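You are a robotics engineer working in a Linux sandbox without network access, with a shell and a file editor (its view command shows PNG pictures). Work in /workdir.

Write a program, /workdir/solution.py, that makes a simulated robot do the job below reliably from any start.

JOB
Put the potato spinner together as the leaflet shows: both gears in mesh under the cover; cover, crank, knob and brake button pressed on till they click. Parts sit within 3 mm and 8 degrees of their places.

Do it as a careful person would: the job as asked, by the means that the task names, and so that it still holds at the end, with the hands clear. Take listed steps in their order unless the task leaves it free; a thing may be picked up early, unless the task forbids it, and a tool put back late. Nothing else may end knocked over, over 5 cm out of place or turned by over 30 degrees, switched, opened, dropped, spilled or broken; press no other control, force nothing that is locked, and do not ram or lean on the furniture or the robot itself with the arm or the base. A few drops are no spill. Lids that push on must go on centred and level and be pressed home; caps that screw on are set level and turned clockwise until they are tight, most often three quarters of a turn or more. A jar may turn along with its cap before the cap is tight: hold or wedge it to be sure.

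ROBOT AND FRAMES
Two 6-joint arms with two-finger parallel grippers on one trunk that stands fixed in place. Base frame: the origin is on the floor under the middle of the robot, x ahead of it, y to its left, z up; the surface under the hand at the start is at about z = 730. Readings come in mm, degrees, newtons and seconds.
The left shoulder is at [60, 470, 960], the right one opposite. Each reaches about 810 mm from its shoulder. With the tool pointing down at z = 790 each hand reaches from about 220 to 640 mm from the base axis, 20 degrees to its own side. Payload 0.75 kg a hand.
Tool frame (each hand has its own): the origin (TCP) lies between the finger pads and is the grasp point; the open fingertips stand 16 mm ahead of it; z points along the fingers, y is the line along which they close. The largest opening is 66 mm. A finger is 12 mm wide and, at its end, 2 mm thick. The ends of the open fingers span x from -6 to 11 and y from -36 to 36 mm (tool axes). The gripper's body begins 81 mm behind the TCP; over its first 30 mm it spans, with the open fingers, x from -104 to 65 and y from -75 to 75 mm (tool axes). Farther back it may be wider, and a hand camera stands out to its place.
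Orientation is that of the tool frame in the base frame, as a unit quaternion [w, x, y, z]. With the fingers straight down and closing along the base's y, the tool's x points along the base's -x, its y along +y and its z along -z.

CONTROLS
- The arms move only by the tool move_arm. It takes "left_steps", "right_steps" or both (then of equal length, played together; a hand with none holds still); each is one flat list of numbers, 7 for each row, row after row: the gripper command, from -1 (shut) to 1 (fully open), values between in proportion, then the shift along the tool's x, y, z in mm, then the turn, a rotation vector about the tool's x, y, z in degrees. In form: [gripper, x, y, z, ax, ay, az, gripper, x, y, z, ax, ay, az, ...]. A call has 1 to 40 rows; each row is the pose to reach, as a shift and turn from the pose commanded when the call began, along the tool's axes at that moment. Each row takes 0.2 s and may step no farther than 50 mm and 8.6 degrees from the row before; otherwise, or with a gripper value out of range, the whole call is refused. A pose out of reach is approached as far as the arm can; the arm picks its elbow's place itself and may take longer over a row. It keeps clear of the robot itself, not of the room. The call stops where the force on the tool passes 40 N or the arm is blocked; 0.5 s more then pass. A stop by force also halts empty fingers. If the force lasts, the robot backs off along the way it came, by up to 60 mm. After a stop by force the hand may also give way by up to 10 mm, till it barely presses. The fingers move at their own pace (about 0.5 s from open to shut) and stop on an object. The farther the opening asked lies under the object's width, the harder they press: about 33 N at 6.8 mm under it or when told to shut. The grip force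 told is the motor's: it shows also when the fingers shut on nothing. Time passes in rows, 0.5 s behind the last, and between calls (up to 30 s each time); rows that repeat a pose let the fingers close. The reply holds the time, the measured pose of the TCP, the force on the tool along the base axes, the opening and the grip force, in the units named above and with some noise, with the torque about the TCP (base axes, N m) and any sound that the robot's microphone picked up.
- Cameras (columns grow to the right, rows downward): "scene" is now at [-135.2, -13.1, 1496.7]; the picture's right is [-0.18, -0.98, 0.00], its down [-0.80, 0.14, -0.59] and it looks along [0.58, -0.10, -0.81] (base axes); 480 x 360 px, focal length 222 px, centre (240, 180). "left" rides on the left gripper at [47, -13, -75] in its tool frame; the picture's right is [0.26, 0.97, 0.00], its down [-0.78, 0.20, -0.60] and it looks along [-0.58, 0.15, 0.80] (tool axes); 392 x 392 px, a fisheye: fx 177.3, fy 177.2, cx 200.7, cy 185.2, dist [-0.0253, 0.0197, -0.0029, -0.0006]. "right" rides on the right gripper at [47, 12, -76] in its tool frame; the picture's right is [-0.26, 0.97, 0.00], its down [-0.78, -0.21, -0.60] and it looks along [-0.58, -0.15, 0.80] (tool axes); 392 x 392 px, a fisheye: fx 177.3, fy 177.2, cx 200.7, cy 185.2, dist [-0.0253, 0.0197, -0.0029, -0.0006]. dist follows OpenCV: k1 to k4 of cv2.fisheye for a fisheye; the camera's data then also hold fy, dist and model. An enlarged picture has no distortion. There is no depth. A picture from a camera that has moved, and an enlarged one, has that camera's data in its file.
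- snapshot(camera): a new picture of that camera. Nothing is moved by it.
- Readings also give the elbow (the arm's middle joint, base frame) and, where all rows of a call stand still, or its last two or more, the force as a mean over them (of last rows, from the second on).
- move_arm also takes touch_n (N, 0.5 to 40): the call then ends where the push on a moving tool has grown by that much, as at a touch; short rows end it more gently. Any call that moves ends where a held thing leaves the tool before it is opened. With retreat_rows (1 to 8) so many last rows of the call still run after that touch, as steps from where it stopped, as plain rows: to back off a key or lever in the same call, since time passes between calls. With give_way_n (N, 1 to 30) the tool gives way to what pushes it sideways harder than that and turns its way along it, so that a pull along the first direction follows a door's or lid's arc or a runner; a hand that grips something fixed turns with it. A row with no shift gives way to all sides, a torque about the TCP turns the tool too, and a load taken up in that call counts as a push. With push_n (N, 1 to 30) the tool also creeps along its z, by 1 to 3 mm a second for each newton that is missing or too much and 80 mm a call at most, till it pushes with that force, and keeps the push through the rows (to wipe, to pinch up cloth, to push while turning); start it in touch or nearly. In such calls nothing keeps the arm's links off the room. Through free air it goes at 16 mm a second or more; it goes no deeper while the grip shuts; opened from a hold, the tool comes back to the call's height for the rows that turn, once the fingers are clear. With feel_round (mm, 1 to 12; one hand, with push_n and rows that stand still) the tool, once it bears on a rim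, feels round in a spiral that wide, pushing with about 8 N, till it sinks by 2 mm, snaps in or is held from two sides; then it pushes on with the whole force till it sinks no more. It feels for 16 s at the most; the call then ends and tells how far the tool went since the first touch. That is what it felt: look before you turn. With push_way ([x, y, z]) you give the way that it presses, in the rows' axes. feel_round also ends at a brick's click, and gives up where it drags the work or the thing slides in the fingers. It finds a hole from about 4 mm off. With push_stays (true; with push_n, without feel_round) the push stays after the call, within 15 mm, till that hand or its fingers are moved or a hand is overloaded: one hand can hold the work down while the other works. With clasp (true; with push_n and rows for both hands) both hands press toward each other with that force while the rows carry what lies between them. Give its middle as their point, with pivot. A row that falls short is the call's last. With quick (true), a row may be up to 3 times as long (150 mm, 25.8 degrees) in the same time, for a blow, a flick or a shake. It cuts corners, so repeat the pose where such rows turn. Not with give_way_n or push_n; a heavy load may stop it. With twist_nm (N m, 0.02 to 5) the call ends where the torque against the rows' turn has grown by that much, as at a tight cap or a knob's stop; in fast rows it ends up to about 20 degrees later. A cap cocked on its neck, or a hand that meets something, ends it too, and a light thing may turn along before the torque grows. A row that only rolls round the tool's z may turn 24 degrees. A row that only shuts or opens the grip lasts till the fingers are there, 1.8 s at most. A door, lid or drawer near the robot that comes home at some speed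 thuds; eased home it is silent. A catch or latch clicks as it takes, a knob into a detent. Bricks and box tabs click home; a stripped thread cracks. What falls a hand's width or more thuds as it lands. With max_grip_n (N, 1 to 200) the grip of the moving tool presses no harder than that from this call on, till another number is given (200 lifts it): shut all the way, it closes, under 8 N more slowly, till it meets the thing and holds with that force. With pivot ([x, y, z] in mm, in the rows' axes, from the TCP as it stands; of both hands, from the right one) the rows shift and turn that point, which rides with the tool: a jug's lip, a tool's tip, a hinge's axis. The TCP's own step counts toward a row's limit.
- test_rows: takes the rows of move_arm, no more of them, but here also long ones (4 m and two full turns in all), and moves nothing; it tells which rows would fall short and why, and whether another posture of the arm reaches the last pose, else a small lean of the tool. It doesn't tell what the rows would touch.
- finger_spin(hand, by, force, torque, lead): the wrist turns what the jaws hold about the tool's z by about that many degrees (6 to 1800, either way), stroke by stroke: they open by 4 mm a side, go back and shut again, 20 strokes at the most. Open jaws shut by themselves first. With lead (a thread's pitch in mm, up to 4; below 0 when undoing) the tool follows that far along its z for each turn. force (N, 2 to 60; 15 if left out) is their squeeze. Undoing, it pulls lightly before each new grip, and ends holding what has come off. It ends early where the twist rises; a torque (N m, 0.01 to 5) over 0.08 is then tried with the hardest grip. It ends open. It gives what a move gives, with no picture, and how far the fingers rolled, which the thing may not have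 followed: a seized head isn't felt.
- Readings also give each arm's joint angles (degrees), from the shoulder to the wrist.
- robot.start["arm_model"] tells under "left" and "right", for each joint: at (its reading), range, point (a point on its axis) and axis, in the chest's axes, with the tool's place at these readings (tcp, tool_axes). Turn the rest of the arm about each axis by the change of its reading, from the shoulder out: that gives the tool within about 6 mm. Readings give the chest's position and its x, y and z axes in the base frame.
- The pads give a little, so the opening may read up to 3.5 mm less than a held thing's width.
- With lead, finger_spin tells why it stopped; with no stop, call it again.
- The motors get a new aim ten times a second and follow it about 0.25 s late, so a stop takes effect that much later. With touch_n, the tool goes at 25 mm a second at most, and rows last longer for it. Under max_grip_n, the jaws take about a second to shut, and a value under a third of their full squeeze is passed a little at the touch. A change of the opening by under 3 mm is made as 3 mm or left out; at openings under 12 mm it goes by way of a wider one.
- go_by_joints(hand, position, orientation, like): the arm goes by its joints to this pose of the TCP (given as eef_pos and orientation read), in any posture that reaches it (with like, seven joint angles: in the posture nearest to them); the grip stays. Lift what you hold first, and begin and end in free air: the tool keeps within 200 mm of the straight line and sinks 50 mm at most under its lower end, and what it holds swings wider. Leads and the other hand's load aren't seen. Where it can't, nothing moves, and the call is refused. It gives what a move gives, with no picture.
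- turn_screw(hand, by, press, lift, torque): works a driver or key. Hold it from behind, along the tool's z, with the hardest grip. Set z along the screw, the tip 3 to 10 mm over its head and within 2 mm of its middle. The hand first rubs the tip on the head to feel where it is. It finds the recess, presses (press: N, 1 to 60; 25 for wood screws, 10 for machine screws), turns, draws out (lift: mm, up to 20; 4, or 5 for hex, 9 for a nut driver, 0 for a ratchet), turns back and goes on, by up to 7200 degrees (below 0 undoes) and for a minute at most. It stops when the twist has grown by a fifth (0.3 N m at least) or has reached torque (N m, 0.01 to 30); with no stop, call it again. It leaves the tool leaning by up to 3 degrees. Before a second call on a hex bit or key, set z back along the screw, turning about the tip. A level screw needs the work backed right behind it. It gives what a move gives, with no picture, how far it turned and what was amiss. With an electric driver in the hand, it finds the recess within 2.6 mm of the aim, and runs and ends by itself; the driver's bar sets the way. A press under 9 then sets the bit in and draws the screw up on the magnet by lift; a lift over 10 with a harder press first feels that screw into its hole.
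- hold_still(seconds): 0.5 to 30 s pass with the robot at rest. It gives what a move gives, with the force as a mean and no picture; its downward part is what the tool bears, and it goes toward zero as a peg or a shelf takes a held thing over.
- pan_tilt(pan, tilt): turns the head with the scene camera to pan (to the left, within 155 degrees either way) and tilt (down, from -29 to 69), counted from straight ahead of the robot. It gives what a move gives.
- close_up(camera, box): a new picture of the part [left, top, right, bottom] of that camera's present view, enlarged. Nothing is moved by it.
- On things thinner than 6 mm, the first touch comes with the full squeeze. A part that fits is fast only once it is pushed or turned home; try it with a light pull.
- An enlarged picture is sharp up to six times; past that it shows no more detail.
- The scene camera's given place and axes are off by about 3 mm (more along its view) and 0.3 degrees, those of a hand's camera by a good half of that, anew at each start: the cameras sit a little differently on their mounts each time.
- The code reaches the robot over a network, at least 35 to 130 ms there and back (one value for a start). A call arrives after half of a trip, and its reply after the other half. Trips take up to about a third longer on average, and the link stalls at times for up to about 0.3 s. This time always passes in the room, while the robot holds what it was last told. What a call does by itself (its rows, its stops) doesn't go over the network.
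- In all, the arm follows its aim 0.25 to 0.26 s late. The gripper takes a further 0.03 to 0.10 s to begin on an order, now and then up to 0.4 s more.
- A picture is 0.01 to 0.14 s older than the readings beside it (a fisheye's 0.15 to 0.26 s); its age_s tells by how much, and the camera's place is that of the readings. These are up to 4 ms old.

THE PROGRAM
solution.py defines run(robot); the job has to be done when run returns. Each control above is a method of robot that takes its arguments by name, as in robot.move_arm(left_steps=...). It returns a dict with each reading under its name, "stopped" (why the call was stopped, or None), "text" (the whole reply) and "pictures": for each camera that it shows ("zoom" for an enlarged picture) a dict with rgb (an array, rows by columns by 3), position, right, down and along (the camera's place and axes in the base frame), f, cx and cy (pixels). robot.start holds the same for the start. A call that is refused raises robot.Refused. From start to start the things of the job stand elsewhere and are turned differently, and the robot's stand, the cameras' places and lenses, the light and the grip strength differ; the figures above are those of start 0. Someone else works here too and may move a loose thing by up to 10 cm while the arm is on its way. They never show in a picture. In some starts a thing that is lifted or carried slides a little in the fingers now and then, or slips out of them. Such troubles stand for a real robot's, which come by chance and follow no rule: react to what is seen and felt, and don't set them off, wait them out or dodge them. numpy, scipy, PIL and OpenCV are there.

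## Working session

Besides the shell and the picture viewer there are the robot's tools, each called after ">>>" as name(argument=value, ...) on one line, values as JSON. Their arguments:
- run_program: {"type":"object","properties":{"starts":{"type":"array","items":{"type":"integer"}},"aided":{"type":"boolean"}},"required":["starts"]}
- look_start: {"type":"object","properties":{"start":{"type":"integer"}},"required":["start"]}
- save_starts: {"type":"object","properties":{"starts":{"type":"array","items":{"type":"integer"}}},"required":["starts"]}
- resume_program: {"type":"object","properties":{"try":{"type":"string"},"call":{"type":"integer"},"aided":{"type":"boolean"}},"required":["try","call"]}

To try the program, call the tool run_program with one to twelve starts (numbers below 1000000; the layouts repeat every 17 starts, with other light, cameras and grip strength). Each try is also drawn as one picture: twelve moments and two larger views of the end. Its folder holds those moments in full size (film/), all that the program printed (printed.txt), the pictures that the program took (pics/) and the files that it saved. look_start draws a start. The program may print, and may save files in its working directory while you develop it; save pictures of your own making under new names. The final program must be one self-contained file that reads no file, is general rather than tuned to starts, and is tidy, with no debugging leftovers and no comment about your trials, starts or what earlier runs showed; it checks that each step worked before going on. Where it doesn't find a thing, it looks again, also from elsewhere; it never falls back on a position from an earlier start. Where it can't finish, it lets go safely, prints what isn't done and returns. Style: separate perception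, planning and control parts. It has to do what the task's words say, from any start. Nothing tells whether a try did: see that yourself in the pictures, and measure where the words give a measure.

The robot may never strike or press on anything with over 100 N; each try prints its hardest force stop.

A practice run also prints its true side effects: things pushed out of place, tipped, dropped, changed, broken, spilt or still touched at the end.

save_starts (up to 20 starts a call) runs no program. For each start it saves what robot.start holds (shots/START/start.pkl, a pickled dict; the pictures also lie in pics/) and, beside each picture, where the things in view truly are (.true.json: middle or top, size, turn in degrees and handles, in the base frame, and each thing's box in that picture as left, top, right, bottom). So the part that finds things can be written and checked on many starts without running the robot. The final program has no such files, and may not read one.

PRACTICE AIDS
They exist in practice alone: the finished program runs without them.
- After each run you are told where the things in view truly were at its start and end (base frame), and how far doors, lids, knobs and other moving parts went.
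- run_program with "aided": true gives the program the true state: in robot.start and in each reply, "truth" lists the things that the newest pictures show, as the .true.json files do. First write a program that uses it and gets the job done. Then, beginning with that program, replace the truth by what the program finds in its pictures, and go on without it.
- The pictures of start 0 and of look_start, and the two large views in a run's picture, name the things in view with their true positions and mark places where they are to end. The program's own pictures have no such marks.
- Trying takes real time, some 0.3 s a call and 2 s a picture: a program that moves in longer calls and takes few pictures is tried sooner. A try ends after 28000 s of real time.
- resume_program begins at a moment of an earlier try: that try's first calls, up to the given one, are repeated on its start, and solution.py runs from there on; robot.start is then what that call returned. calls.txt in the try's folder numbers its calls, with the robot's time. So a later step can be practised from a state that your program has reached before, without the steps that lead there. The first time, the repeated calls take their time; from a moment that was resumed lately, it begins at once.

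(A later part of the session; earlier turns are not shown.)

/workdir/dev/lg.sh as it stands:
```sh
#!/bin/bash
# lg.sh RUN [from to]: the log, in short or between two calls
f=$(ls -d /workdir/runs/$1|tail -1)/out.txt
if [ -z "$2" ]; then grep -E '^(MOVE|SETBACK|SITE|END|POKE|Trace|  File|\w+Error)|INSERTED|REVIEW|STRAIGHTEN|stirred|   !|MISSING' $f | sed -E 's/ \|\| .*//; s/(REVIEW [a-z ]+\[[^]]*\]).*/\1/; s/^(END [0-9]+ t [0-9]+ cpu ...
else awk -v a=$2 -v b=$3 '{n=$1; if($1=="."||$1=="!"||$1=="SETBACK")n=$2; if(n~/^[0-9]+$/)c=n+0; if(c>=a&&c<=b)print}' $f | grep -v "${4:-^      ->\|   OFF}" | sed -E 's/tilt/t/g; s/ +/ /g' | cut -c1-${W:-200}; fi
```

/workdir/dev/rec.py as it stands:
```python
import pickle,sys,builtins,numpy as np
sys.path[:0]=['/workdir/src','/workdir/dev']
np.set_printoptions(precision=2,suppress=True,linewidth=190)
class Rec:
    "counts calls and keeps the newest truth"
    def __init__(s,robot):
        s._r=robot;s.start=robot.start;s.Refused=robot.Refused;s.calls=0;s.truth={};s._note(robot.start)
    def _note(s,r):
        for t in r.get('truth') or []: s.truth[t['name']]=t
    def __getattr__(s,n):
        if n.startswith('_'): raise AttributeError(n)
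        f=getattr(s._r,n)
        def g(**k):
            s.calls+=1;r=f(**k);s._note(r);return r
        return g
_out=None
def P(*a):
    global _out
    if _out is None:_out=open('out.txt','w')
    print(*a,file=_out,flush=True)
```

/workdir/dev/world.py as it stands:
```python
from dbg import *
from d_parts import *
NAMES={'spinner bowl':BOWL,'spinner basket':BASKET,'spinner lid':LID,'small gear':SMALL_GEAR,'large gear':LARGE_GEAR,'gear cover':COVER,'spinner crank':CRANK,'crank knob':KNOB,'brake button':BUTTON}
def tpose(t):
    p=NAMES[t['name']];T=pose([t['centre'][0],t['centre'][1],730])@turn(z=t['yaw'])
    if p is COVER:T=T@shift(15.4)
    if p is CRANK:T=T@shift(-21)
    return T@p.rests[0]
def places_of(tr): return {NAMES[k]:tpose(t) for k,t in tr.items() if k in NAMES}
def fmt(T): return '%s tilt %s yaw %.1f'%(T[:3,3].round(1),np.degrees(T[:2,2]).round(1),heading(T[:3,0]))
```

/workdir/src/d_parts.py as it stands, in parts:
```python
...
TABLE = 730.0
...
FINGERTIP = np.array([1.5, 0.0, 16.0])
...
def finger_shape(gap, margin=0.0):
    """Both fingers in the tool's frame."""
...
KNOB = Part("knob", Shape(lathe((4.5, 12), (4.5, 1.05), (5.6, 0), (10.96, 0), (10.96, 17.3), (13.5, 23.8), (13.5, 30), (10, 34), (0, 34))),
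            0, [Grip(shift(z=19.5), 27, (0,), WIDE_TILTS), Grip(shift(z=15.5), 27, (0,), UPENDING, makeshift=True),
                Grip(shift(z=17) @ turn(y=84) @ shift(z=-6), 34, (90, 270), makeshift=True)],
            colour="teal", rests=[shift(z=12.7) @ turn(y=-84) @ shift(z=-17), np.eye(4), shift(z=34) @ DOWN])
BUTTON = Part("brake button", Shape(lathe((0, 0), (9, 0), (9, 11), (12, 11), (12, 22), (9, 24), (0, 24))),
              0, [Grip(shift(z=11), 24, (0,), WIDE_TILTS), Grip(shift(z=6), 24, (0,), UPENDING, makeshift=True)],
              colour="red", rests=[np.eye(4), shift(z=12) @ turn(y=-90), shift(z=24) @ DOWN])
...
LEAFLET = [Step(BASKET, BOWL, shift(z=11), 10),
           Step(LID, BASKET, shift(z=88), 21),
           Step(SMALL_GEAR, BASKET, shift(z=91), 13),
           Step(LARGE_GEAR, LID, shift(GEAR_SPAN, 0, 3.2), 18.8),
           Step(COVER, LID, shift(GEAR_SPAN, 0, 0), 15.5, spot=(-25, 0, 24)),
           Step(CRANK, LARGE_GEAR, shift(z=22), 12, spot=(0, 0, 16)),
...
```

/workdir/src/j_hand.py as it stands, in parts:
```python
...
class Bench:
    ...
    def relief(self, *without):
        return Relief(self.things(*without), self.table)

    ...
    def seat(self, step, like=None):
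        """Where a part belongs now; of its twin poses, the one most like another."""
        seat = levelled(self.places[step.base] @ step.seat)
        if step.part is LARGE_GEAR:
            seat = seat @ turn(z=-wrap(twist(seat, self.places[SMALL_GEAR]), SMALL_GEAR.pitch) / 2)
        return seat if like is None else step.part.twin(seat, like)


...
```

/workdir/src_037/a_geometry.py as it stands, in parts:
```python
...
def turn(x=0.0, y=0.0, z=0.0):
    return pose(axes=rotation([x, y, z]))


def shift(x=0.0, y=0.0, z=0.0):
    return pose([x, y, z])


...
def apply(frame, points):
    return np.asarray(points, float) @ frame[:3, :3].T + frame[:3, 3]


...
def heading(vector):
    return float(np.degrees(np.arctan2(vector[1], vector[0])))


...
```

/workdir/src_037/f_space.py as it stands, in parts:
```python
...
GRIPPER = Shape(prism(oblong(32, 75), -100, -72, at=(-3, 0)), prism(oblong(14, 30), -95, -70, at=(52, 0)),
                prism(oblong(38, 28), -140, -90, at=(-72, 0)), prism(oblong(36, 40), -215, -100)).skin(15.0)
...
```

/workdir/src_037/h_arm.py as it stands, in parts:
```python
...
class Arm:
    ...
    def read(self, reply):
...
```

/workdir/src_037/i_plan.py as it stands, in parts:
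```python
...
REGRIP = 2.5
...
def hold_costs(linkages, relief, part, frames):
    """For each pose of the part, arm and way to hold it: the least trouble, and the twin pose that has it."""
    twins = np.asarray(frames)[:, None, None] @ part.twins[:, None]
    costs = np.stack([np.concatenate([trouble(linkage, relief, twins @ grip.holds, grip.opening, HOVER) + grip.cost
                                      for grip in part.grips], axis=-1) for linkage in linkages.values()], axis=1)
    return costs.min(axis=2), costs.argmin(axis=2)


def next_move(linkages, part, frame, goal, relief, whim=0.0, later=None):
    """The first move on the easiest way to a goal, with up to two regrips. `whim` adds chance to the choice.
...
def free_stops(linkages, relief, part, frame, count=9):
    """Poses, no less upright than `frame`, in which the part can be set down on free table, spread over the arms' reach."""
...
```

```bash
cd /workdir; cat src/k_job.py; cat dev/build.py
```

```text
from j_hand import *
# ============================================================================
# Control: the job
# ============================================================================

ATTEMPTS = 8
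TOUR = [(0, 10), (70, 0), (-70, 0), (0, 30), (0, 0), (40, 30), (-40, 20)]
LOOKOUTS = [(270, 300), (270, 90), (270, -90), (270, -300), (500, -300), (500, -100), (500, 100), (500, 300)]


class Stuck(Exception):
    """The job cannot go on."""


class Job:
    def __init__(self, robot):
        self.bench, self.sounds, self.scene = Bench(), [], Camera(robot, "scene")
        self.hands = {side: Hand(robot, side, self.bench, self.sounds) for side in ("left", "right")}
        self.linkages = {side: hand.arm.linkage for side, hand in self.hands.items()}
        self.bench.table = Table(np.array([hand.arm.tool[:3, 3] for hand in self.hands.values()]), np.zeros((0, 2)), self.scene.lens.eye)
        self.clicked, self.fixed, self.shifts, self.site, self.whim = [], [BASKET, LID], [], None, 0.0

    def run(self):
        self.persist(self.calibrate)
        self.persist(self.make_room)
        for step in LEAFLET:
            self.persist(self.fit, step)
            if step.spot:
                self.persist(self.click)
            dev.checkpoint(self, step)  # dev
        self.persist(self.straighten)

    def persist(self, action, *arguments):
        """Looks round and does something; after a setback, frees the hands and begins it again in another way."""
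        for attempt in range(ATTEMPTS):
            self.whim = 0.8 * min(attempt, 5)
            try:
                self.free_hands()
                self.look_round()
                return action(*arguments)
            except Setback as setback:
                print("Setback: %s." % setback)
                dev.setback(self, setback)  # dev
                reason = str(setback)
        raise Stuck(reason)

    def hand(self, side):
        """One hand, with the other one out of its way."""
        for other, hand in self.hands.items():
            if other != side:
                hand.park()
        return self.hands[side]

    def free_hands(self):
        """Puts back what a hand still holds, and parks both arms."""
        for hand in self.hands.values():
            if hand.load and hand.arm.gap < 1.2:
                hand.load = None
            if hand.arm.tool[2, 3] < TABLE + 190:
                hand.arm.rise(25)
            if hand.load:
                hand.set_down(hand.source, looking=False)
            hand.arm.tip = shift(*FINGERTIP)
            hand.park()

    # Looking ----------------------------------------------------------------

    def look_round(self):
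        """Checks that the parts stand where they were, and finds those that do not."""
        bench = self.bench
        view = self.scene.close_up(np.array([[x, y, TABLE] for x in (220, 720) for y in (-480, 480)]), 10)
        dev.overview(self, view)  # dev
        first = not bench.places
        for part in SEARCH_ORDER:
            if part is bench.top or part not in bench.built:
                self.look_for(self.scene, view, part)
        if first and bench.places:
            kit = np.concatenate([apply(frame, part.skin) for part, frame in bench.things()])
            bench.table = Table(kit, bare_table(view, kit), view.eye)
        dev.surveyed(self)  # dev

    def look_for(self, camera, view, part):
        bench, known = self.bench, self.bench.places.get(part)
        thing, others = bench.whole(part), bench.others(*bench.group(part))
        if known is not None and known[2, 3] > TABLE + 50 and part not in bench.built:
            return
        points = prospects(view, thing, others)
        if known is not None:
            middle = apply(known, thing.shape.middle)
            if view.hidden(apply(known, thing.skin), others).mean() > 0.3 or any(length((point - middle)[:2]) < 16 for point in points):
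                return
            points.append(np.r_[middle[:2], TABLE])
        frame = find(camera, thing, points, others)
        if frame is not None:
            rest = min(thing.rests, key=lambda rest: length(rest[2, :3] - frame[2, :3]))
            frame = settled(frame, raised(rest, TABLE))
            bench.note(part, part.twin(frame, known) if known is not None and frame[2, 2] > 0.5 else frame, 5.0)
        elif part not in bench.built:
            bench.forget(part)

    def seek(self, part, *first):
        """Makes sure that a part's place is known, if need be by looking over the table with the hands' cameras."""
        for x, y in (*first, *LOOKOUTS):
            if part in self.bench.places:
                return
            hand = self.hand("left" if y > 0 else "right")
            tool = vantage(hand.arm.linkage, self.bench.relief(), (x, y, TABLE), 190, roll=30 * self.whim)
            if tool is not None:
                hand.travel(tool)
                self.look_for(hand.camera, hand.camera.snapshot(), part)
        if part not in self.bench.places:
            raise Setback("the %s is nowhere to be seen" % part.name)

    def seek_on_spinner(self, hand, step):
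        """Looks for a part that may have dropped onto the lid, from where the hand is."""
        bench, part, lid = self.bench, step.part, self.bench.places[LID]
        points = prospects(hand.camera.snapshot(), part, bench.others(), lid[2, 3])
        points = [point for point in points if length(point - lid[:3, 3]) < LID.radius]
        frame = find(hand.camera, part, [apply(bench.seat(step), part.shape.middle * [1, 1, 0]), *points], bench.others())
        if frame is not None:
            bench.places[part] = frame

    def calibrate(self):
        """Each hand looks at the parts near it from several sides, to learn how far its readings are off."""
        bench = self.bench
        for side, linkage in self.linkages.items():
            hand = self.hand(side)
            near = sorted(bench.places, key=lambda part: length(bench.places[part][:3, 3] - linkage.shoulder))
            plain = [part for part in near if part in (LID, COVER, LARGE_GEAR)][:1]
            parts = plain * 3 + [part for part in near if part not in [*plain, BOWL]][:3] + [BOWL]
            for part, (roll, tilt) in list(zip(parts, TOUR))[len(hand.camera.sightings):]:
                if part in bench.places:
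                    middle = apply(bench.places[part], part.shape.middle)
                    tool = vantage(linkage, bench.relief(), middle, 70 + 0.6 * part.radius, roll, tilt)
                    if tool is not None:
                        hand.travel(tool)
                        hand.sight(part, 14, 6)

    # Moving parts -----------------------------------------------------------

    def fetch(self, part, goal, coming=(), to_seat=False):
        """Brings a part into a hand that can set it at a goal or, if other things are `coming`, aside for now."""
        bench = self.bench
        for _ in range(6):
            self.seek(part)
            later = Relief([*bench.things(part), *coming], bench.table) if coming else None
            move = next_move(self.linkages, part, bench.places[part], goal(), bench.relief(part), self.whim, later)
            dev.planned(part, move)  # dev
            if move is None:
                raise Setback("there is no way to get hold of the %s" % part.name)
            hand = self.hand(move.side)
            if move.final and to_seat:
                hand.travel(raised(move.goal @ move.hold, 50))
                hand.sight_base(part)
            if hand.pick(part, move):
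                if move.final:
                    return hand, move.goal
                hand.set_down(move.goal)
        raise Setback("the %s does not come to hand" % part.name)

    def make_room(self):
        """Chooses where to build, clears that site and sets the bowl there."""
        bench = self.bench
        for part in PARTS:
            self.seek(part)
        if self.site is None:
            point = best_site(self.linkages, bench.relief(), bench.places, self.fixed)
            self.site = shift(*point) @ turn(z=easiest_heading(self.linkages, bench.places, point))
        dev.note('SITE', self.site[:2, 3], heading(self.site[:3, 0]))  # dev
        plan = seats(self.site)
        for part in PARTS[3:]:
            spinner = [(other, plan[other]) for other in PARTS[:PARTS.index(part)]]
            if part not in self.fixed and in_the_way(self.linkages, bench.table, part, bench.places[part], spinner):
                self.shifts.append(part)
                if self.shifts.count(part) > 3:
                    self.fixed.append(part)
                    self.site = None
                    raise Setback("the %s cannot be moved aside" % part.name)
                hand, goal = self.fetch(part, lambda: plan[part], spinner)
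                hand.set_down(goal)
        if length((bench.places[BOWL] - self.site)[:2, 3]) > 15:
            self.free_hands()
            self.look_round()
            hand, goal = self.fetch(BOWL, lambda: self.site)
            hand.set_down(goal)
        bench.note(BOWL, pose([*bench.places[BOWL][:2, 3], TABLE], self.site[:3, :3]))

    # Putting together -------------------------------------------------------

    def fit(self, step):
        """Sets a part on its seat, and checks that it sits there. A part that is lost may be on its seat or near it."""
        bench, heard = self.bench, len(self.sounds)
        if step.part not in bench.places and LID in bench.built:
            seat = bench.seat(step)[:3, 3]
            hand = self.hand(min(self.hands, key=lambda side: length(seat - self.linkages[side].shoulder)))
            if self.review(hand, step, roll=wrap(110 * self.whim, 240)):
                return
            self.seek_on_spinner(hand, step)
        elif self.whim > 1 and step.part in bench.places and bench.places[step.part][2, 3] < TABLE + 50 and step.part.colour:
            self.seek(step.part, apply(bench.forget(step.part), step.part.shape.middle)[:2])
        hand, like = self.fetch(step.part, lambda: bench.seat(step), to_seat=True)
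        self.insert(hand, step, like)
        hand.let_go()
        if not self.review(hand, step, roll=hand.arm.joints[5]):
            raise Setback("the %s is not on its seat" % step.part.name)
        if "snap" in self.sounds[heard:]:
            self.clicked.append(step.part)

    def insert(self, hand, step, like):
        """Lowers the load onto its seat. Where it does not go on, it is lifted and aimed anew."""
        bench, arm, part = self.bench, hand.arm, step.part
        hand.travel(hand.goal(bench.seat(step, like), step.entry + (100 if part is BASKET else 45)))
        hand.sight_load()
        if np.isinf(trouble(arm.linkage, bench.relief(), hand.goal(bench.seat(step, like))[None], min(WIDEST, arm.gap + 14), 30)[0]):
            raise Setback("the %s sits askew in the fingers" % part.name)
        for _ in range(3):
            if not arm.lower(hand.goal(bench.seat(step, like), step.entry + 11)):
                hand.check_load()
                raise Setback("something is in the way of the %s" % part.name)
            if LID in bench.built:
                hand.sight(LID)
            hand.sight_load()
            seat = bench.seat(step, like)
            arm.work_in(hand.goal(seat), step.entry, 1.5 if part.period else 0.0)
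            hand.sight_load()
            miss = difference(hand.carried, seat)
            dev.note('   INSERTED', part.name, miss.round(1))  # dev
            if miss[2] < SEATED:
                return
            arm.ease()
            arm.rise(step.entry + 15 - miss[2])
        raise Setback("the %s does not go on" % part.name)

    def review(self, hand, step, roll):
        """Tells whether a part is seen on its seat; if so, it counts as built."""
        bench, part = self.bench, step.part
        bench.places[part] = bench.seat(step)
        tool = vantage(hand.arm.linkage, bench.relief(), apply(bench.places[part], part.shape.middle), 65 + 0.5 * part.radius, roll)
        hand.travel(raised(hand.arm.tool, 30) if tool is None else tool)
        bench.built.append(part)
        top, level = bench.top, seats(shift(z=TABLE))[bench.top]
        whole = hand.locate(bench.whole(top), bench.places[top], bench.others(*bench.built), 6, 6)
        if whole.score > LOCKED:
            bench.refine(top, whole.frame)
        if part is KNOB:
            hand.sight_turn(CRANK)
        seat = bench.places[part]
        fit = whole if part is top else hand.locate(part, seat, bench.others(part), 4, 6)
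        found = part.twin(fit.frame, seat)
        miss = difference(found, settled(seat, level) if part is top else seat)
        dev.reviewed(self, step, miss)  # dev
        bench.note(top, settled(bench.places[top], level))
        if fit.score > LOCKED + 0.05 and length(miss[:2]) < 3.5 and abs(miss[2]) < SEATED and length(miss[3:5]) < 5:
            bench.places[part] = bench.places[part] @ turn(z=miss[5])
            return True
        bench.built.remove(part)
        bench.forget(part)
        if part is top and fit.score > LOCKED:
            bench.places[part] = found
        return False

    def click(self):
        """Presses home what has not clicked yet. When a fit is heard to come undone, the earlier ones are pressed again."""
        steps = [step for step in LEAFLET if step.spot and step.part in self.bench.built]
        for step in steps:
            for most in (26, 33, 36):
                if step.part not in self.clicked and self.press(step, most):
                    self.clicked.append(step.part)
        while "pop" in self.sounds:
            self.sounds.remove("pop")
            any(self.press(step, 26) for step in steps)

    def press(self, step, most):
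        """Presses on a part with the tips of the shut fingers, with at most this force. Tells whether it clicked."""
        bench = self.bench
        point, relief = apply(bench.places[step.part], step.spot), bench.relief()
        pokes = {side: poke(linkage, relief, point) for side, linkage in self.linkages.items()}
        side = min(pokes, key=lambda side: pokes[side][2])
        (tool, corner, cost), hand = pokes[side], self.hand(side)
        dev.note('POKE', step.part.name, side, cost)  # dev
        if np.isinf(cost):
            raise Setback("no hand gets at the %s" % step.part.name)
        arm, heard = hand.arm, len(self.sounds)
        hand.travel(raised(tool, 45))
        hand.sight_base(step.part)
        tool = shift(*(apply(bench.places[step.part], step.spot) - point)) @ tool
        arm.grip(0)
        arm.tip = corner
        arm.lower(raised(tool, 9))
        arm.touch_down(tool, 1.5, steer=False)
        way, total = -UP - step.slant * bench.places[step.base][:3, 0], 0.0
        while "snap" not in self.sounds[heard:] and length(arm.force) < most and arm.miss(tool)[2] < 6 and total < 1.8 * most:
            total += 2.5
            if not arm.lean(2.5 * way):
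                total = 0.0
                break
            dev.descending(arm, arm.miss(tool))  # dev
        arm.lean(-(total + 3) * way)
        arm.rise(30)
        arm.tip = shift(*FINGERTIP)
        bench.note(LID, settled(bench.places[LID], bench.anchors[LID][0]))
        return "snap" in self.sounds[heard:]

    def straighten(self):
        """Turns the crank till it points straight outward, by shutting the fingers on the knob where that is to go."""
        bench, last = self.bench, np.inf

        def aim():
            angle = twist(bench.places[LID], bench.places[CRANK])
            hub = levelled(bench.places[CRANK])
            return angle, hub @ turn(z=-np.clip(angle, -15, 15)) @ inverse(bench.places[CRANK]) @ bench.places[KNOB]

        while True:
            costs = {side: trouble(linkage, bench.relief(KNOB), aim()[1] @ STRADDLE.holds, WIDEST, HOVER)
                     for side, linkage in self.linkages.items()}
            side = min(costs, key=lambda side: costs[side].min())
            hand, hold = self.hand(side), STRADDLE.holds[costs[side].argmin()]
            hand.travel(raised(aim()[1] @ hold, 40))
            hand.sight_base(KNOB)
            angle, knob = aim()
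            dev.note('STRAIGHTEN', side, round(angle, 1), dev.truths([LID, CRANK]))  # dev
            if abs(angle) < 2 or last - 0.5 < abs(angle) < 4:
                return
            if abs(angle) > last - 0.5 or np.isinf(costs[side].min()):
                raise Setback("the crank does not turn outward")
            if hand.arm.lower(knob @ hold):
                hand.arm.grip(STRADDLE.width - 2)
                hand.arm.grip(STRADDLE.opening)
                change = knob @ inverse(bench.places[KNOB])
                bench.places.update({part: change @ bench.places[part] for part in (CRANK, KNOB)})
            hand.arm.rise(30)
            last = abs(angle)

    def finish(self):
        """Leaves the hands empty and clear, and prints what is not done."""
        for _ in range(3):
            try:
                self.free_hands()
                break
            except Setback as setback:
                print("Setback: %s." % setback)
        undone = ["the %s is not on" % step.part.name for step in LEAFLET if step.part not in self.bench.built]
        undone += ["the %s was not heard to click" % step.part.name for step in LEAFLET
                   if step.spot and step.part in self.bench.built and step.part not in self.clicked]
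        print("Not done: %s." % "; ".join(undone) if undone else "The spinner is together.")


def run(robot):
    job = Job(robot)
    try:
        job.run()
    except Stuck as reason:
        print("Giving up: %s." % reason)
    job.finish()
"build.py [dev]: concatenates src into solution.py; with 'dev' the logging lines stay in"
import re,sys
ORDER='a_geometry d0_rig b_shapes d_parts c_fit g_sight g_survey e_linkage f_space i_plan h_arm j_hand k_job'.split()
import os
dev='dev' in sys.argv;body=[];imports=set()
for n in ORDER:
    if not os.path.exists('/workdir/src/%s.py'%n):continue
    lines=[]
    for l in open('/workdir/src/%s.py'%n).read().split('\n'):
        if re.match(r'from [a-z]0?_\w+ import \*',l) or l.startswith('import hooks'):continue
        if re.match(r'(import|from) ',l):imports.add(l);continue
        if l.endswith('# dev') and not dev:continue
        lines.append(l)
    body.append('\n'.join(lines).strip('\n'))
std=sorted(i for i in imports if i.split()[1] in('re','copy','itertools','contextlib'));rest=sorted(imports-set(std),key=lambda l:(l.startswith('from'),l))
head=open('/workdir/src/header.txt').read()+'\n'+'\n'.join(std)+'\n\n'+'\n'.join(rest)+'\n\n'
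text=head+'\n\n\n'.join(body)+'\n'
if dev:
    text='import os;os.environ["OMP_NUM_THREADS"]=os.environ["OPENBLAS_NUM_THREADS"]="1"\n'+text+'''
import sys,types;sys.path.insert(0,'/workdir/dev');cv2.setNumThreads(1)
_m=types.ModuleType('whole');_m.__dict__.update(globals())
for _n in %r+['whole']:sys.modules[_n]=_m
for _v in list(globals().values()):
    if isinstance(_v,type) and _v.__module__==__name__:_v.__module__='whole'
import hooks as dev,rec,traceback
_run=run
def run(robot):
    dev.R=rec.Rec(robot)
    try:%s
    except Exception:rec.P(traceback.format_exc());raise
    finally:dev.close()
'''%(ORDER,'exec(open(%r).read(),globals())'%os.path.abspath(sys.argv[2]) if len(sys.argv)>2 else '_run(dev.R)')
open('/workdir/solution.py','w').write(text)
```

```bash
cd /workdir; W=220 dev/lg.sh 041_start139 1250 1270 | head -40; ls runs/041_start139 | head -20; cat dev/t13.py; cat dev/two.sh
```

```text
 ! 1251 l [306. 246. 879.] F [-6. 3. 0.] heard: thud
 ! DROPPED brake button 89 -3
SETBACK 1252 the brake button has fallen out of the fingers || bowl [339, 35] y-44 t0 z730 | basket [339, 35] y160 t1 z740 | lid [339, 33] y71 t0 z816 | small gear [339, 34] y166 t0 z832 | large gear [354, 77] y157 t2 z8
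1260 LOOK v225 t 1637 cpu 106
1261 scene recognise brake button v226 score 0.52 n 92 share 1.00 [346.8 285. 729.5] t [0.4 0.2] yaw 7.5
1261 scene recognise brake button v227 score 0.54 n 89 share 1.00 [360. 292.3 738.9] t [-50.1 -27.9] yaw 22.8
1261 scene recognise brake button v228 score 0.84 n 87 share 1.00 [349.4 286.4 751.7] t [0.4 0.2] yaw 180.0
MOVE brake button NONE
SETBACK 1261 there is no way to get hold of the brake button || bowl [339, 35] y-44 t0 z730 | basket [339, 35] y160 t1 z740 | lid [339, 33] y71 t0 z816 | small gear [339, 34] y166 t0 z832 | large gear [354, 77] y157 t2 z
1262 LOOK v229 t 1637 cpu 109
1265 left recognise brake button v230 score 0.72 n 188 share 1.00 [346.6 290.9 722.5] t [-0.1 0.1] yaw 7.5
1265 left recognise brake button v231 score 0.38 n 173 share 1.00 [351.3 281.1 740.1] t [-25.9 51.1] yaw -65.5
1265 left recognise brake button v232 score 0.81 n 219 share 1.00 [346.6 290.8 754.2] t [ 0.2 -0. ] yaw -172.5
MOVE brake button NONE
SETBACK 1265 there is no way to get hold of the brake button || bowl [339, 35] y-44 t0 z730 | basket [339, 35] y160 t1 z740 | lid [339, 33] y71 t0 z816 | small gear [339, 34] y166 t0 z832 | large gear [354, 77] y157 t2 z
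1267 LOOK v233 t 1651 cpu 112
calls.txt
ck1038.pkl
ck1211.pkl
ck398.pkl
ck510.pkl
ck580.pkl
ck654.pkl
ck934.pkl
film
film.png
out.txt
pics
printed.txt
solution.py
trace.pkl
v001.jpg
v002.jpg
v003.jpg
v004.jpg
v005.jpg
from world import *
from i_plan import *
from g_survey import *
from maps import truth
import time
tl=lambda T:round(angle_between(-T[:3,2],UP))
def carry(L,pl,p,goals,cleared,future=()):
    s=''
    for k in range(3):
        th=[(q,T) for q,T in pl.items() if q is not p];rel=Relief(th,cleared);gr=Relief(th+list(future),cleared) if future else None
        m=next_move(L,p,pl[p],goals[0],rel,0,gr)
        if m is None: return p.name[:3]+' '+s+'NONE'
        s+=('%.1f '%m.cost if k==0 else '')+'%s%d%s'%(m.side[0],tl(m.source@m.hold),'>%d'%tl(m.goal@m.hold) if p is KNOB else '')+'*'*m.grip.makeshift+'+'*(m.grip.cost>1)+'+'*(m.grip.cost>3)+',';pl[p]=m.goal
        if m.final:break
    return p.name[:3]+' '+s
for n in range(int(sys.argv[1]),17,2):
    st=pickle.load(open('/workdir/shots/%d/start.pkl'%n,'rb'));L={s:Linkage(st,s) for s in('left','right')}
    pl=places_of(truth(n));kit=np.concatenate([apply(T,p.skin) for p,T in pl.items()]);cleared=Table(kit,bare_table(View(st['pictures']['scene']),kit),View(st['pictures']['scene']).eye)
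    t=time.time();site=best_site(L,Relief(pl.items(),cleared),pl,[BASKET,LID]);h=easiest_heading(L,pl,site);S=seats(shift(*site)@turn(z=h));o=[]
    for p in PARTS[3:]:
        fut=[(q,S[q]) for q in PARTS[:PARTS.index(p)]]
        if in_the_way(L,cleared,p,pl[p],fut):o.append(carry(L,pl,p,[S[p]],cleared,fut))
    if length(site-pl[BOWL][:3,3])>1:o.append(carry(L,pl,BOWL,[S[BOWL]],cleared))
    o.append('\n    ')
    for step in LEAFLET:
        o.append(carry(L,pl,step.part,[S[step.part]],cleared));pl[step.part]=S[step.part]
    print(n,site[:2],[round(length(site[:2]-l.shoulder[:2])) for l in L.values()],h,' | '.join(o),'%.0fs'%(time.time()-t),flush=True)
cd /workdir/dev; export OMP_NUM_THREADS=1; python $1 0 > /tmp/a.txt 2>&1 & python $1 1 > /tmp/b.txt 2>&1; wait; cat /tmp/a.txt /tmp/b.txt
```

```bash
cd /workdir; cat dev/hooks.py; cat dev/s_drop.py
```

```text
import sys,re,time,pickle,glob,numpy as np,cv2
from rec import P
verbose=False;count=0;base=0;pictures=True;R=None;trace=[]
def call(): return R.calls+base if R else 0
def moved(arm):
    r=arm.reply;extra=[l for l in r['text'].split('\n') if not re.match(r'(time_s|left[_ ]|right[_ ]|chest|head pan|truth)',l)]
    trace.append((call(),arm.side,r['time_s'],arm.tool[:3,3],arm.joints,arm.force,arm.gap,arm.lag.copy()))
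    if verbose: P('   ',call(),arm.side[0],arm.tool[:3,3].round(1),'F',arm.force.round(0),'gap',arm.gap,'lag',arm.lag.round(1),*extra)
    elif extra: P('   !',call(),arm.side[0],arm.tool[:3,3].round(0),'F',arm.force.round(0),*extra)
def note(*a): P(*a)
def descending(arm,miss): P('      .',call(),miss.round(1),'F',arm.force.round(0),'b %.0f'%arm.bearing)
def show(label,view,*items,hidden=()):
    global count
    if not pictures: return ''
    from dbg import draw,Image
    count+=1
    Image.fromarray(draw(view,list(items),1.3,label='%d %s'%(count,label),rot=view.eye[2]<1400,hidden=hidden)).save('v%03d.jpg'%count,quality=88)
    return 'v%d'%count
def located(hand,thing,frame,view,fit,others):
    from world import fmt,difference
    P(call(),hand.arm.side[0],'sight',thing.name,show(thing.name+' %.2f'%fit.score,view,(thing.shape,fit.frame),hidden=others),'score %.2f n %d share %.2f'%(fit.score,fit.count,fit.share),fmt(fit.frame),'d',difference(fit.frame,frame).round(1))
def learnt(hand,found):
    from world import fmt
    P('      ->',fmt(found),'err',hand.camera.errors.round(1))
def held(hand,view,fit):
    from world import fmt,difference
    P(call(),hand.arm.side[0],'held',hand.load.name,show('held %.2f'%fit.score,view,(hand.load.shape,fit.frame)),'score %.2f n %d'%(fit.score,fit.count),fmt(fit.frame),'d',difference(fit.frame,hand.carried).round(1),'gap',hand.arm.gap)
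def recognised(camera,part,view,fit,others):
    from world import fmt
    P(call(),camera.name,'recognise',part.name,show(part.name+' %.2f'%fit.score,view,(part.shape,fit.frame),hidden=others),'score %.2f n %d share %.2f'%(fit.score,fit.count,fit.share),fmt(fit.frame))
def overview(job,view): P(call(),'LOOK',show('overview',view),'t %.0f cpu %.0f'%(trace[-1][2] if trace else 0,time.process_time()))
def truths(parts):
    from world import NAMES
    return ' | '.join('%s %s y%d t%d z%d'%(p.name,[round(x) for x in t['centre'][:2]],t['yaw'],t['tilt'],t['foot_top_z'][0]) for n,p in NAMES.items() if p in parts for t in [R.truth.get(n)] if t)
_last={}
def surveyed(job):
    from world import NAMES,tpose,PARTS,length,fmt,wrap,twist
    b=job.bench
    for n,p in NAMES.items():
        t=R.truth.get(n)
        if p in b.built[1:]:continue
        if p not in b.places:P('   MISSING',p.name,truths([p]))
        elif t:
            T=tpose(t);d=(b.places[p]-T)[:2,3]
            if length(d)>14 or t['tilt']>5 and p.name!='knob':P('   OFF',p.name,fmt(b.places[p]),'truth',truths([p]))
def planned(part,m):
    from world import fmt
    P('MOVE',part.name,*([m.side,'final' if m.final else 'stop','w%d'%m.grip.width,'%.1f'%m.cost,fmt(m.source@m.hold),'>',fmt(m.goal@m.hold)] if m else ['NONE']))
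def reviewed(job,step,miss): P('   REVIEW',step.part.name,miss.round(1),truths(job.bench.built))
def setback(job,s):
    from world import PARTS
    P('SETBACK',call(),s,'||',truths(PARTS))
def checkpoint(job,step):
    import d_parts
    class K(pickle.Pickler):
        def persistent_id(s,o):
            if o is R: return 'robot'
            if isinstance(o,d_parts.Part): return o.name
    K(open('ck%d.pkl'%call(),'wb')).dump(job);P('== checkpoint',call(),step and step.part.name,[p.name for p in job.clicked])
def restore(folder,n):
    import d_parts
    global base
    base=n
    class U(pickle.Unpickler):
        def persistent_load(s,k): return R if k=='robot' else {p.name:p for p in d_parts.PARTS}[k]
    return U(open('/workdir/runs/%s/ck%d.pkl'%(folder,n),'rb')).load()
def close(): pickle.dump(trace,open('trace.pkl','wb'));P('END',call(),'t %.0f cpu %.0f'%(trace[-1][2],time.process_time()),'MB',__import__('resource').getrusage(0).ru_maxrss//1024,truths(list(__import__('world').PARTS)))
import random
rng=random.Random(int(dev.R.start['left_eef_pos'][0]*100+dev.R.start['right_eef_pos'][1]*7))
todo={p.name for p in PARTS[1:] if rng.random()<{CRANK:1,COVER:0.7,BUTTON:0.5,KNOB:0.3,LID:0.3}.get(p,0.1)}
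dev.note('   ! TODO',todo)
trav=Hand.travel
def travel(self,tool):
    if self.load and self.load.name in todo:
        part=self.load;todo.discard(part.name);arm=self.arm
        h=rng.uniform(40,100);arm.rise(h)
        t=rng.uniform(-1,1)*{CRANK:30,COVER:30,BUTTON:25,KNOB:20}.get(part,3)
        goal=arm.tool@shift(*FINGERTIP)@turn(y=t)@shift(*-FINGERTIP)
        if np.isfinite(strain(arm.linkage,goal)):arm.follow([arm.linkage.joints(goal)])
        arm.grip(arm.gap+10);arm.grip(0);dev.note('   ! DROPPED',part.name,round(h),round(t))
        self.check_load()
    trav(self,tool)
Hand.travel=travel
_run(dev.R)
```

```bash
cd /workdir/dev; cat > t42.py <<'E'
from world import *
from k_job import *
import hooks,pickle,d_parts
class U(pickle.Unpickler):
    def persistent_load(s,k): return None if k=='robot' else {p.name:p for p in d_parts.PARTS}[k]
    def find_class(s,m,n):
        import k_job
        if m=='whole':return getattr(k_job,n)
        return super().find_class(m,n)
job=U(open('/workdir/runs/041_start139/ck1211.pkl','rb')).load()
b=job.bench;L=job.linkages
for part in (BUTTON,KNOB):
  goal=b.seat(LEAFLET[-1]) if part is BUTTON else b.seat(LEAFLET[-2])
  for ri,rest in enumerate(part.rests):
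    for yaw in (0,45,100,200):
        fr=shift(347,286,TABLE)@turn(z=yaw)@rest
        rel=b.relief(part)
        tk,_=hold_costs(L,rel,part,[fr])
        s=''
        for k in range(4):
            m=next_move(L,part,fr,goal,rel)
            if m is None:s+='NONE';break
            s+='%s %.1f z%.1f->z%.1f, '%(m.side,m.cost,m.source[2,2],m.goal[2,2]);fr=m.goal
            if m.final:break
        print(part.name,ri,yaw,'take %.1f'%tk.min(),s)
        if abs(rest[2,2])>0.5:break
E
python t42.py
```

```text
brake button 0 0 take 0.1 left 0.3 z1.0->z1.0, 
brake button 1 0 take 0.1 left 12.6 z0.0->z1.0, 
brake button 1 45 take 0.2 left 9.4 z0.0->z0.0, left 5.7 z0.0->z1.0, 
brake button 1 100 take 0.2 left 9.7 z0.0->z0.0, left 5.7 z0.0->z1.0, 
brake button 1 200 take 0.1 left 6.6 z0.0->z1.0, 
brake button 2 0 take 3.0 NONE
knob 0 0 take 0.1 left 7.2 z0.1->z1.0, 
knob 0 45 take 0.2 left 5.1 z0.1->z1.0, 
knob 0 100 take 0.1 left 5.9 z0.1->z1.0, 
knob 0 200 take 0.1 left 4.7 z0.1->z1.0, 
knob 1 0 take 0.1 left 0.2 z1.0->z1.0, 
knob 2 0 take 3.0 left 23.4 z-1.0->z0.1, left 11.3 z0.1->z0.1, left 4.7 z0.1->z1.0, 
```

```bash
cd /workdir/dev; cat >> t42.py <<'E'
part=BUTTON;fr=shift(347,286,TABLE)@part.rests[2];rel=b.relief(part)
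tk,_=hold_costs(L,rel,part,[fr]);print(tk.round(1))
stops=free_stops(L,rel,part,fr);st,_=hold_costs(L,rel,part,stops)
z=np.array([s[2,2] for s in stops]).round()
for v in (1,0,-1):print(v,st[z==v].min(axis=(0,1)).round(1))
st,_=hold_costs(L,None,part,stops)
for v in (1,0,-1):print(v,st[z==v].min(axis=(0,1)).round(1))
for g in part.grips[1:]:
  for h in g.holds:
    T=shift(z=0)@part.rests[1]@h; pts=apply(T,finger_shape(38).points);print(T[:3,2].round(2),pts[:,2].min().round(1),apply(T,GRIPPER)[:,2].min().round(1),apply(h,FINGERTIP).round(1))
E
python t42.py | tail -22
```

```text
brake button 1 45 take 0.2 left 9.4 z0.0->z0.0, left 5.7 z0.0->z1.0, 
brake button 1 100 take 0.2 left 9.7 z0.0->z0.0, left 5.7 z0.0->z1.0, 
brake button 1 200 take 0.1 left 6.6 z0.0->z1.0, 
brake button 2 0 take 3.0 NONE
knob 0 0 take 0.1 left 7.2 z0.1->z1.0, 
knob 0 45 take 0.2 left 5.1 z0.1->z1.0, 
knob 0 100 take 0.1 left 5.9 z0.1->z1.0, 
knob 0 200 take 0.1 left 4.7 z0.1->z1.0, 
knob 1 0 take 0.1 left 0.2 z1.0->z1.0, 
knob 2 0 take 3.0 left 23.4 z-1.0->z0.1, left 11.3 z0.1->z0.1, left 4.7 z0.1->z1.0, 
[[[inf inf inf inf inf inf inf inf inf inf inf inf inf inf inf inf inf inf inf inf inf 3.2 4.9 inf 3. ]
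  [inf inf inf inf inf inf inf inf inf inf inf inf inf inf inf inf inf inf inf inf inf inf inf inf inf]]]
1 [inf inf inf inf inf 7.7 2.  1.1 0.5 0.1 0.  0.1 0.5 1.1 2.  3.2 6.9 inf inf inf inf inf inf inf inf]
0 [0.1 0.  0.1 0.5 1.1 2.  3.2 inf inf inf inf inf inf inf inf 2.  1.1 0.5 0.1 0.  0.1 inf 3.  3.  4.2]
-1 [inf inf inf inf inf inf inf inf inf inf inf inf inf inf inf inf inf inf inf inf inf 3.  4.3 inf 3. ]
1 [ inf 11.3  8.2  6.2  4.6  3.2  2.   1.1  0.5  0.1  0.   0.1  0.5  1.1  2.   3.2  4.6  6.4  9.3  inf  inf  inf  inf  inf  inf]
0 [ 0.1  0.   0.1  0.5  1.1  2.   3.2  4.6  6.5  9.5 11.6  8.2  6.2  4.6  3.2  2.   1.1  0.5  0.1  0.   0.1  4.2  3.   3.   4.2]
-1 [ 9.7  inf  inf  inf  inf  inf  inf  inf  inf  inf  inf  inf  inf  inf  inf  inf  inf  inf  inf 11.9  8.3  3.   4.2  4.2  3. ]
[-0.77  0.   -0.64] 4.2 -8.5 [-3.2  0.  17.5]
[-0.64  0.   -0.77] 4.3 17.7 [-3.8  0.  17. ]
[-0.64  0.    0.77] -70.3 -185.2 [ 3.8  0.  17. ]
[-0.77  0.    0.64] -62.8 -170.5 [ 3.2  0.  17.5]
```

```bash
cd /workdir/dev; cat >> t42.py <<'E'
print('-----')
st,_=hold_costs(L,rel,part,stops);goal=b.seat(LEAFLET[-1])
print(st[z==0].min(axis=0).round(1))
en,_=hold_costs(L,rel,part,[goal]);print(en.round(1))
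print(sorted({tuple(apply(s,part.hull.middle)[:2].round()) for s in stops}))
E
python t42.py | sed -n '/-----/,$p'
```

```text
-----
[[2.6 7.2 2.1 0.5 1.1 2.  3.2 inf inf inf inf inf inf inf inf 2.  1.1 0.5 0.9 7.7 3.2 inf 3.  3.  4.2]
 [0.1 0.  0.1 0.5 1.1 2.  3.2 inf inf inf inf inf inf inf inf 2.  1.1 0.5 0.1 0.  0.1 inf 3.  3.  4.2]]
[[[ inf  inf  inf  inf  9.4  7.7  2.5  1.2  0.6  0.3  inf  0.2  0.5  1.2  2.4  7.2 10.8  inf  inf  inf  inf  inf  inf  inf  inf]
  [ inf  inf  9.3  6.5  4.6  3.2  2.   1.1  0.5  0.7  inf  0.4  0.5  1.1  2.   3.2  4.6  6.4  9.1  inf  inf  inf  inf  inf  inf]]]
[(np.float64(295.0), np.float64(195.0)), (np.float64(310.0), np.float64(-195.0)), (np.float64(310.0), np.float64(-120.0)), (np.float64(385.0), np.float64(-195.0)), (np.float64(385.0), np.float64(-120.0)), (np.float64(445.0), np.float64(165.0)), (np.float64(460.0), np.float64(-90.0)), (np.float64(490.0), np.float64(-15.0)), (np.float64(490.0), np.float64(90.0))]
```

```bash
cd /workdir/dev; cat >> t42.py <<'E'
print('=====')
print(next_move(L,part,fr,goal,rel))
m=next_move(L,part,fr,goal,rel);print(m and (m.cost,m.goal.round(1),m.final))
for k in range(3):
    fr=m.goal
    print(len(free_stops(L,rel,part,fr)),hold_costs(L,rel,part,[fr])[0].round(1))
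    m=next_move(L,part,fr,goal,rel);print(m and (m.cost,m.goal.round(1),m.final))
    if m is None or m.final:break
E
python t42.py | sed -n '/=====/,$p'
```

```text
=====
None
NoneTraceback (most recent call last):
  File "/workdir/dev/t42.py", line 46, in <module>
    fr=m.goal
       ^^^^^^
AttributeError: 'NoneType' object has no attribute 'goal'
```

```bash
cd /workdir/dev; python - <<'E'
s=open('t42.py').read();s=s[:s.index("print('=====')")]
s+='''
print('=====')
ahead=en[0].copy();ahead[:,21:]=np.inf
for it in range(3):
    nxt=np.min(st+ahead,axis=(1,2),keepdims=True)
    by=st+REGRIP+nxt
    print(it,[ (np.isfinite(nxt[z==v]).sum(),(z==v).sum()) for v in (1,0,-1)],by[:,0,21:].min(axis=0))
    ahead=np.minimum(ahead,by.min(axis=0))
for i in np.flatnonzero(np.isfinite(st[:,0,21:]).any(axis=1)&(z==0)):print(stops[i][:2,3].round(),round(heading(stops[i][:3,2])),st[i,0,21:].round(1),np.flatnonzero(np.isfinite(st[i,0,:21])),np.flatnonzero(np.isfinite(st[i,1,:21])))
'''
open('t42.py','w').write(s)
E
python t42.py | sed -n '/=====/,$p' | head -40
```

```text
=====
0 [(np.int64(9), np.int64(9)), (np.int64(104), np.int64(216)), (np.int64(0), np.int64(9))] [inf inf inf inf]
1 [(np.int64(9), np.int64(9)), (np.int64(147), np.int64(216)), (np.int64(6), np.int64(9))] [inf inf inf inf]
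2 [(np.int64(9), np.int64(9)), (np.int64(147), np.int64(216)), (np.int64(6), np.int64(9))] [inf inf inf inf]
[305. 201.] -150 [ inf 10.  10.2 11.5] [20] []
[303. 203.] -135 [inf 6.  6.1 4.6] [ 0 20] []
[301. 205.] -120 [inf 3.  3.1 4.8] [ 0 20] []
[298. 207.] -105 [inf 3.  3.3 5.4] [ 0 20] []
[295. 207.] -90 [inf 3.4 4.3 inf] [ 0 20] []
[292. 207.] -75 [inf 7.4 inf inf] [ 0 20] []
[496. 100.] -120 [ inf 11.3 10.   inf] [ 0 20] []
[493. 102.] -105 [inf 5.1 3.7 7.9] [ 0 20] []
[490. 102.] -90 [inf 9.7 7.5 5.6] [] []
[455. 171.] -150 [ inf 10.7  3.8  inf] [0] []
[453. 173.] -135 [inf 7.6 3.  5.4] [0] []
[451. 175.] -120 [inf 3.  3.  4.2] [] []
[448. 177.] -105 [inf 3.  3.  4.2] [ 0 20] []
[445. 177.] -90 [inf 3.  3.  4.2] [0] []
[442. 177.] -75 [inf 3.7 3.7 4.5] [] []
[439. 175.] -60 [inf inf inf 9.6] [] []
```

```bash
cd /workdir; python dev/build.py; wc solution.py; awk 'length>120{c++} length>130{d++} END{print c,d}' solution.py; awk 'length>120{print FILENAME":"FNR": "length}' src/*.py | grep -v dev | tr '\n' ' '; python -m pyflakes solution.py 2>&1 | head; python -m pycodestyle --version; python -m black --version; cat dev/ed.py
```

```text
 1946 11543 98942 solution.py
59 18
src/c_fit.py:127: 122 src/c_fit.py:134: 123 src/c_fit.py:204: 121 src/d_parts.py:20: 127 src/d_parts.py:29: 121 src/d_parts.py:39: 125 src/d_parts.py:43: 131 src/d_parts.py:44: 123 src/d_parts.py:69: 129 src/d_parts.py:79: 121 src/d_parts.py:82: 122 src/d_parts.py:83: 128 src/d_parts.py:90: 133 src/d_parts.py:92: 121 src/d_parts.py:99: 126 src/d_parts.py:104: 140 src/d_parts.py:107: 143 src/d_parts.py:119: 139 src/e_linkage.py:48: 122 src/f_space.py:35: 132 src/f_space.py:48: 121 src/f_space.py:53: 129 src/f_space.py:78: 126 src/f_space.py:79: 135 src/f_space.py:122: 129 src/g_sight.py:23: 123 src/g_sight.py:34: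 130 src/g_sight.py:39: 122 src/g_sight.py:53: 140 src/g_sight.py:109: 122 src/g_sight.py:141: 126 src/g_sight.py:147: 131 src/g_sight.py:160: 130 src/g_survey.py:69: 122 src/g_survey.py:79: 124 src/g_survey.py:81: 121 src/g_survey.py:85: 127 src/h_arm.py:143: 127 src/i_plan.py:11: 122 src/i_plan.py:14: 132 src/i_plan.py:61: 124 src/i_plan.py:71: 135 src/i_plan.py:78: 132 src/j_hand.py:15: 123 src/j_hand.py:117: 127 src/j_hand.py:121: 132 src/j_hand.py:124: 128 src/j_hand.py:125: 124 src/j_hand.py:175: 123 src/j_hand.py:182: 135 src/j_hand.py:190: 123 src/k_job.py:20: 137 src/k_job.py:90: 136 src/k_job.py:119: 122 src/k_job.py:199: 125 src/k_job.py:214: 133 src/k_job.py:238: 132 src/k_job.py:263: 124 src/k_job.py:292: 126 
python3.13: No module named pyflakes
def edit(path,*pairs):
    path='/workdir/'+path;s=open(path).read()
    for a,b in pairs:
        assert s.count(a)==1,(path,a,s.count(a))
        s=s.replace(a,b)
    open(path,'w').write(s)
def between(path,a,b,new):
    path='/workdir/'+path;s=open(path).read();i=s.index(a);j=s.index(b,i) if b else len(s)
    open(path,'w').write(s[:i]+new+s[j:])
python3.13: No module named pycodestyle
python3.13: No module named black
```

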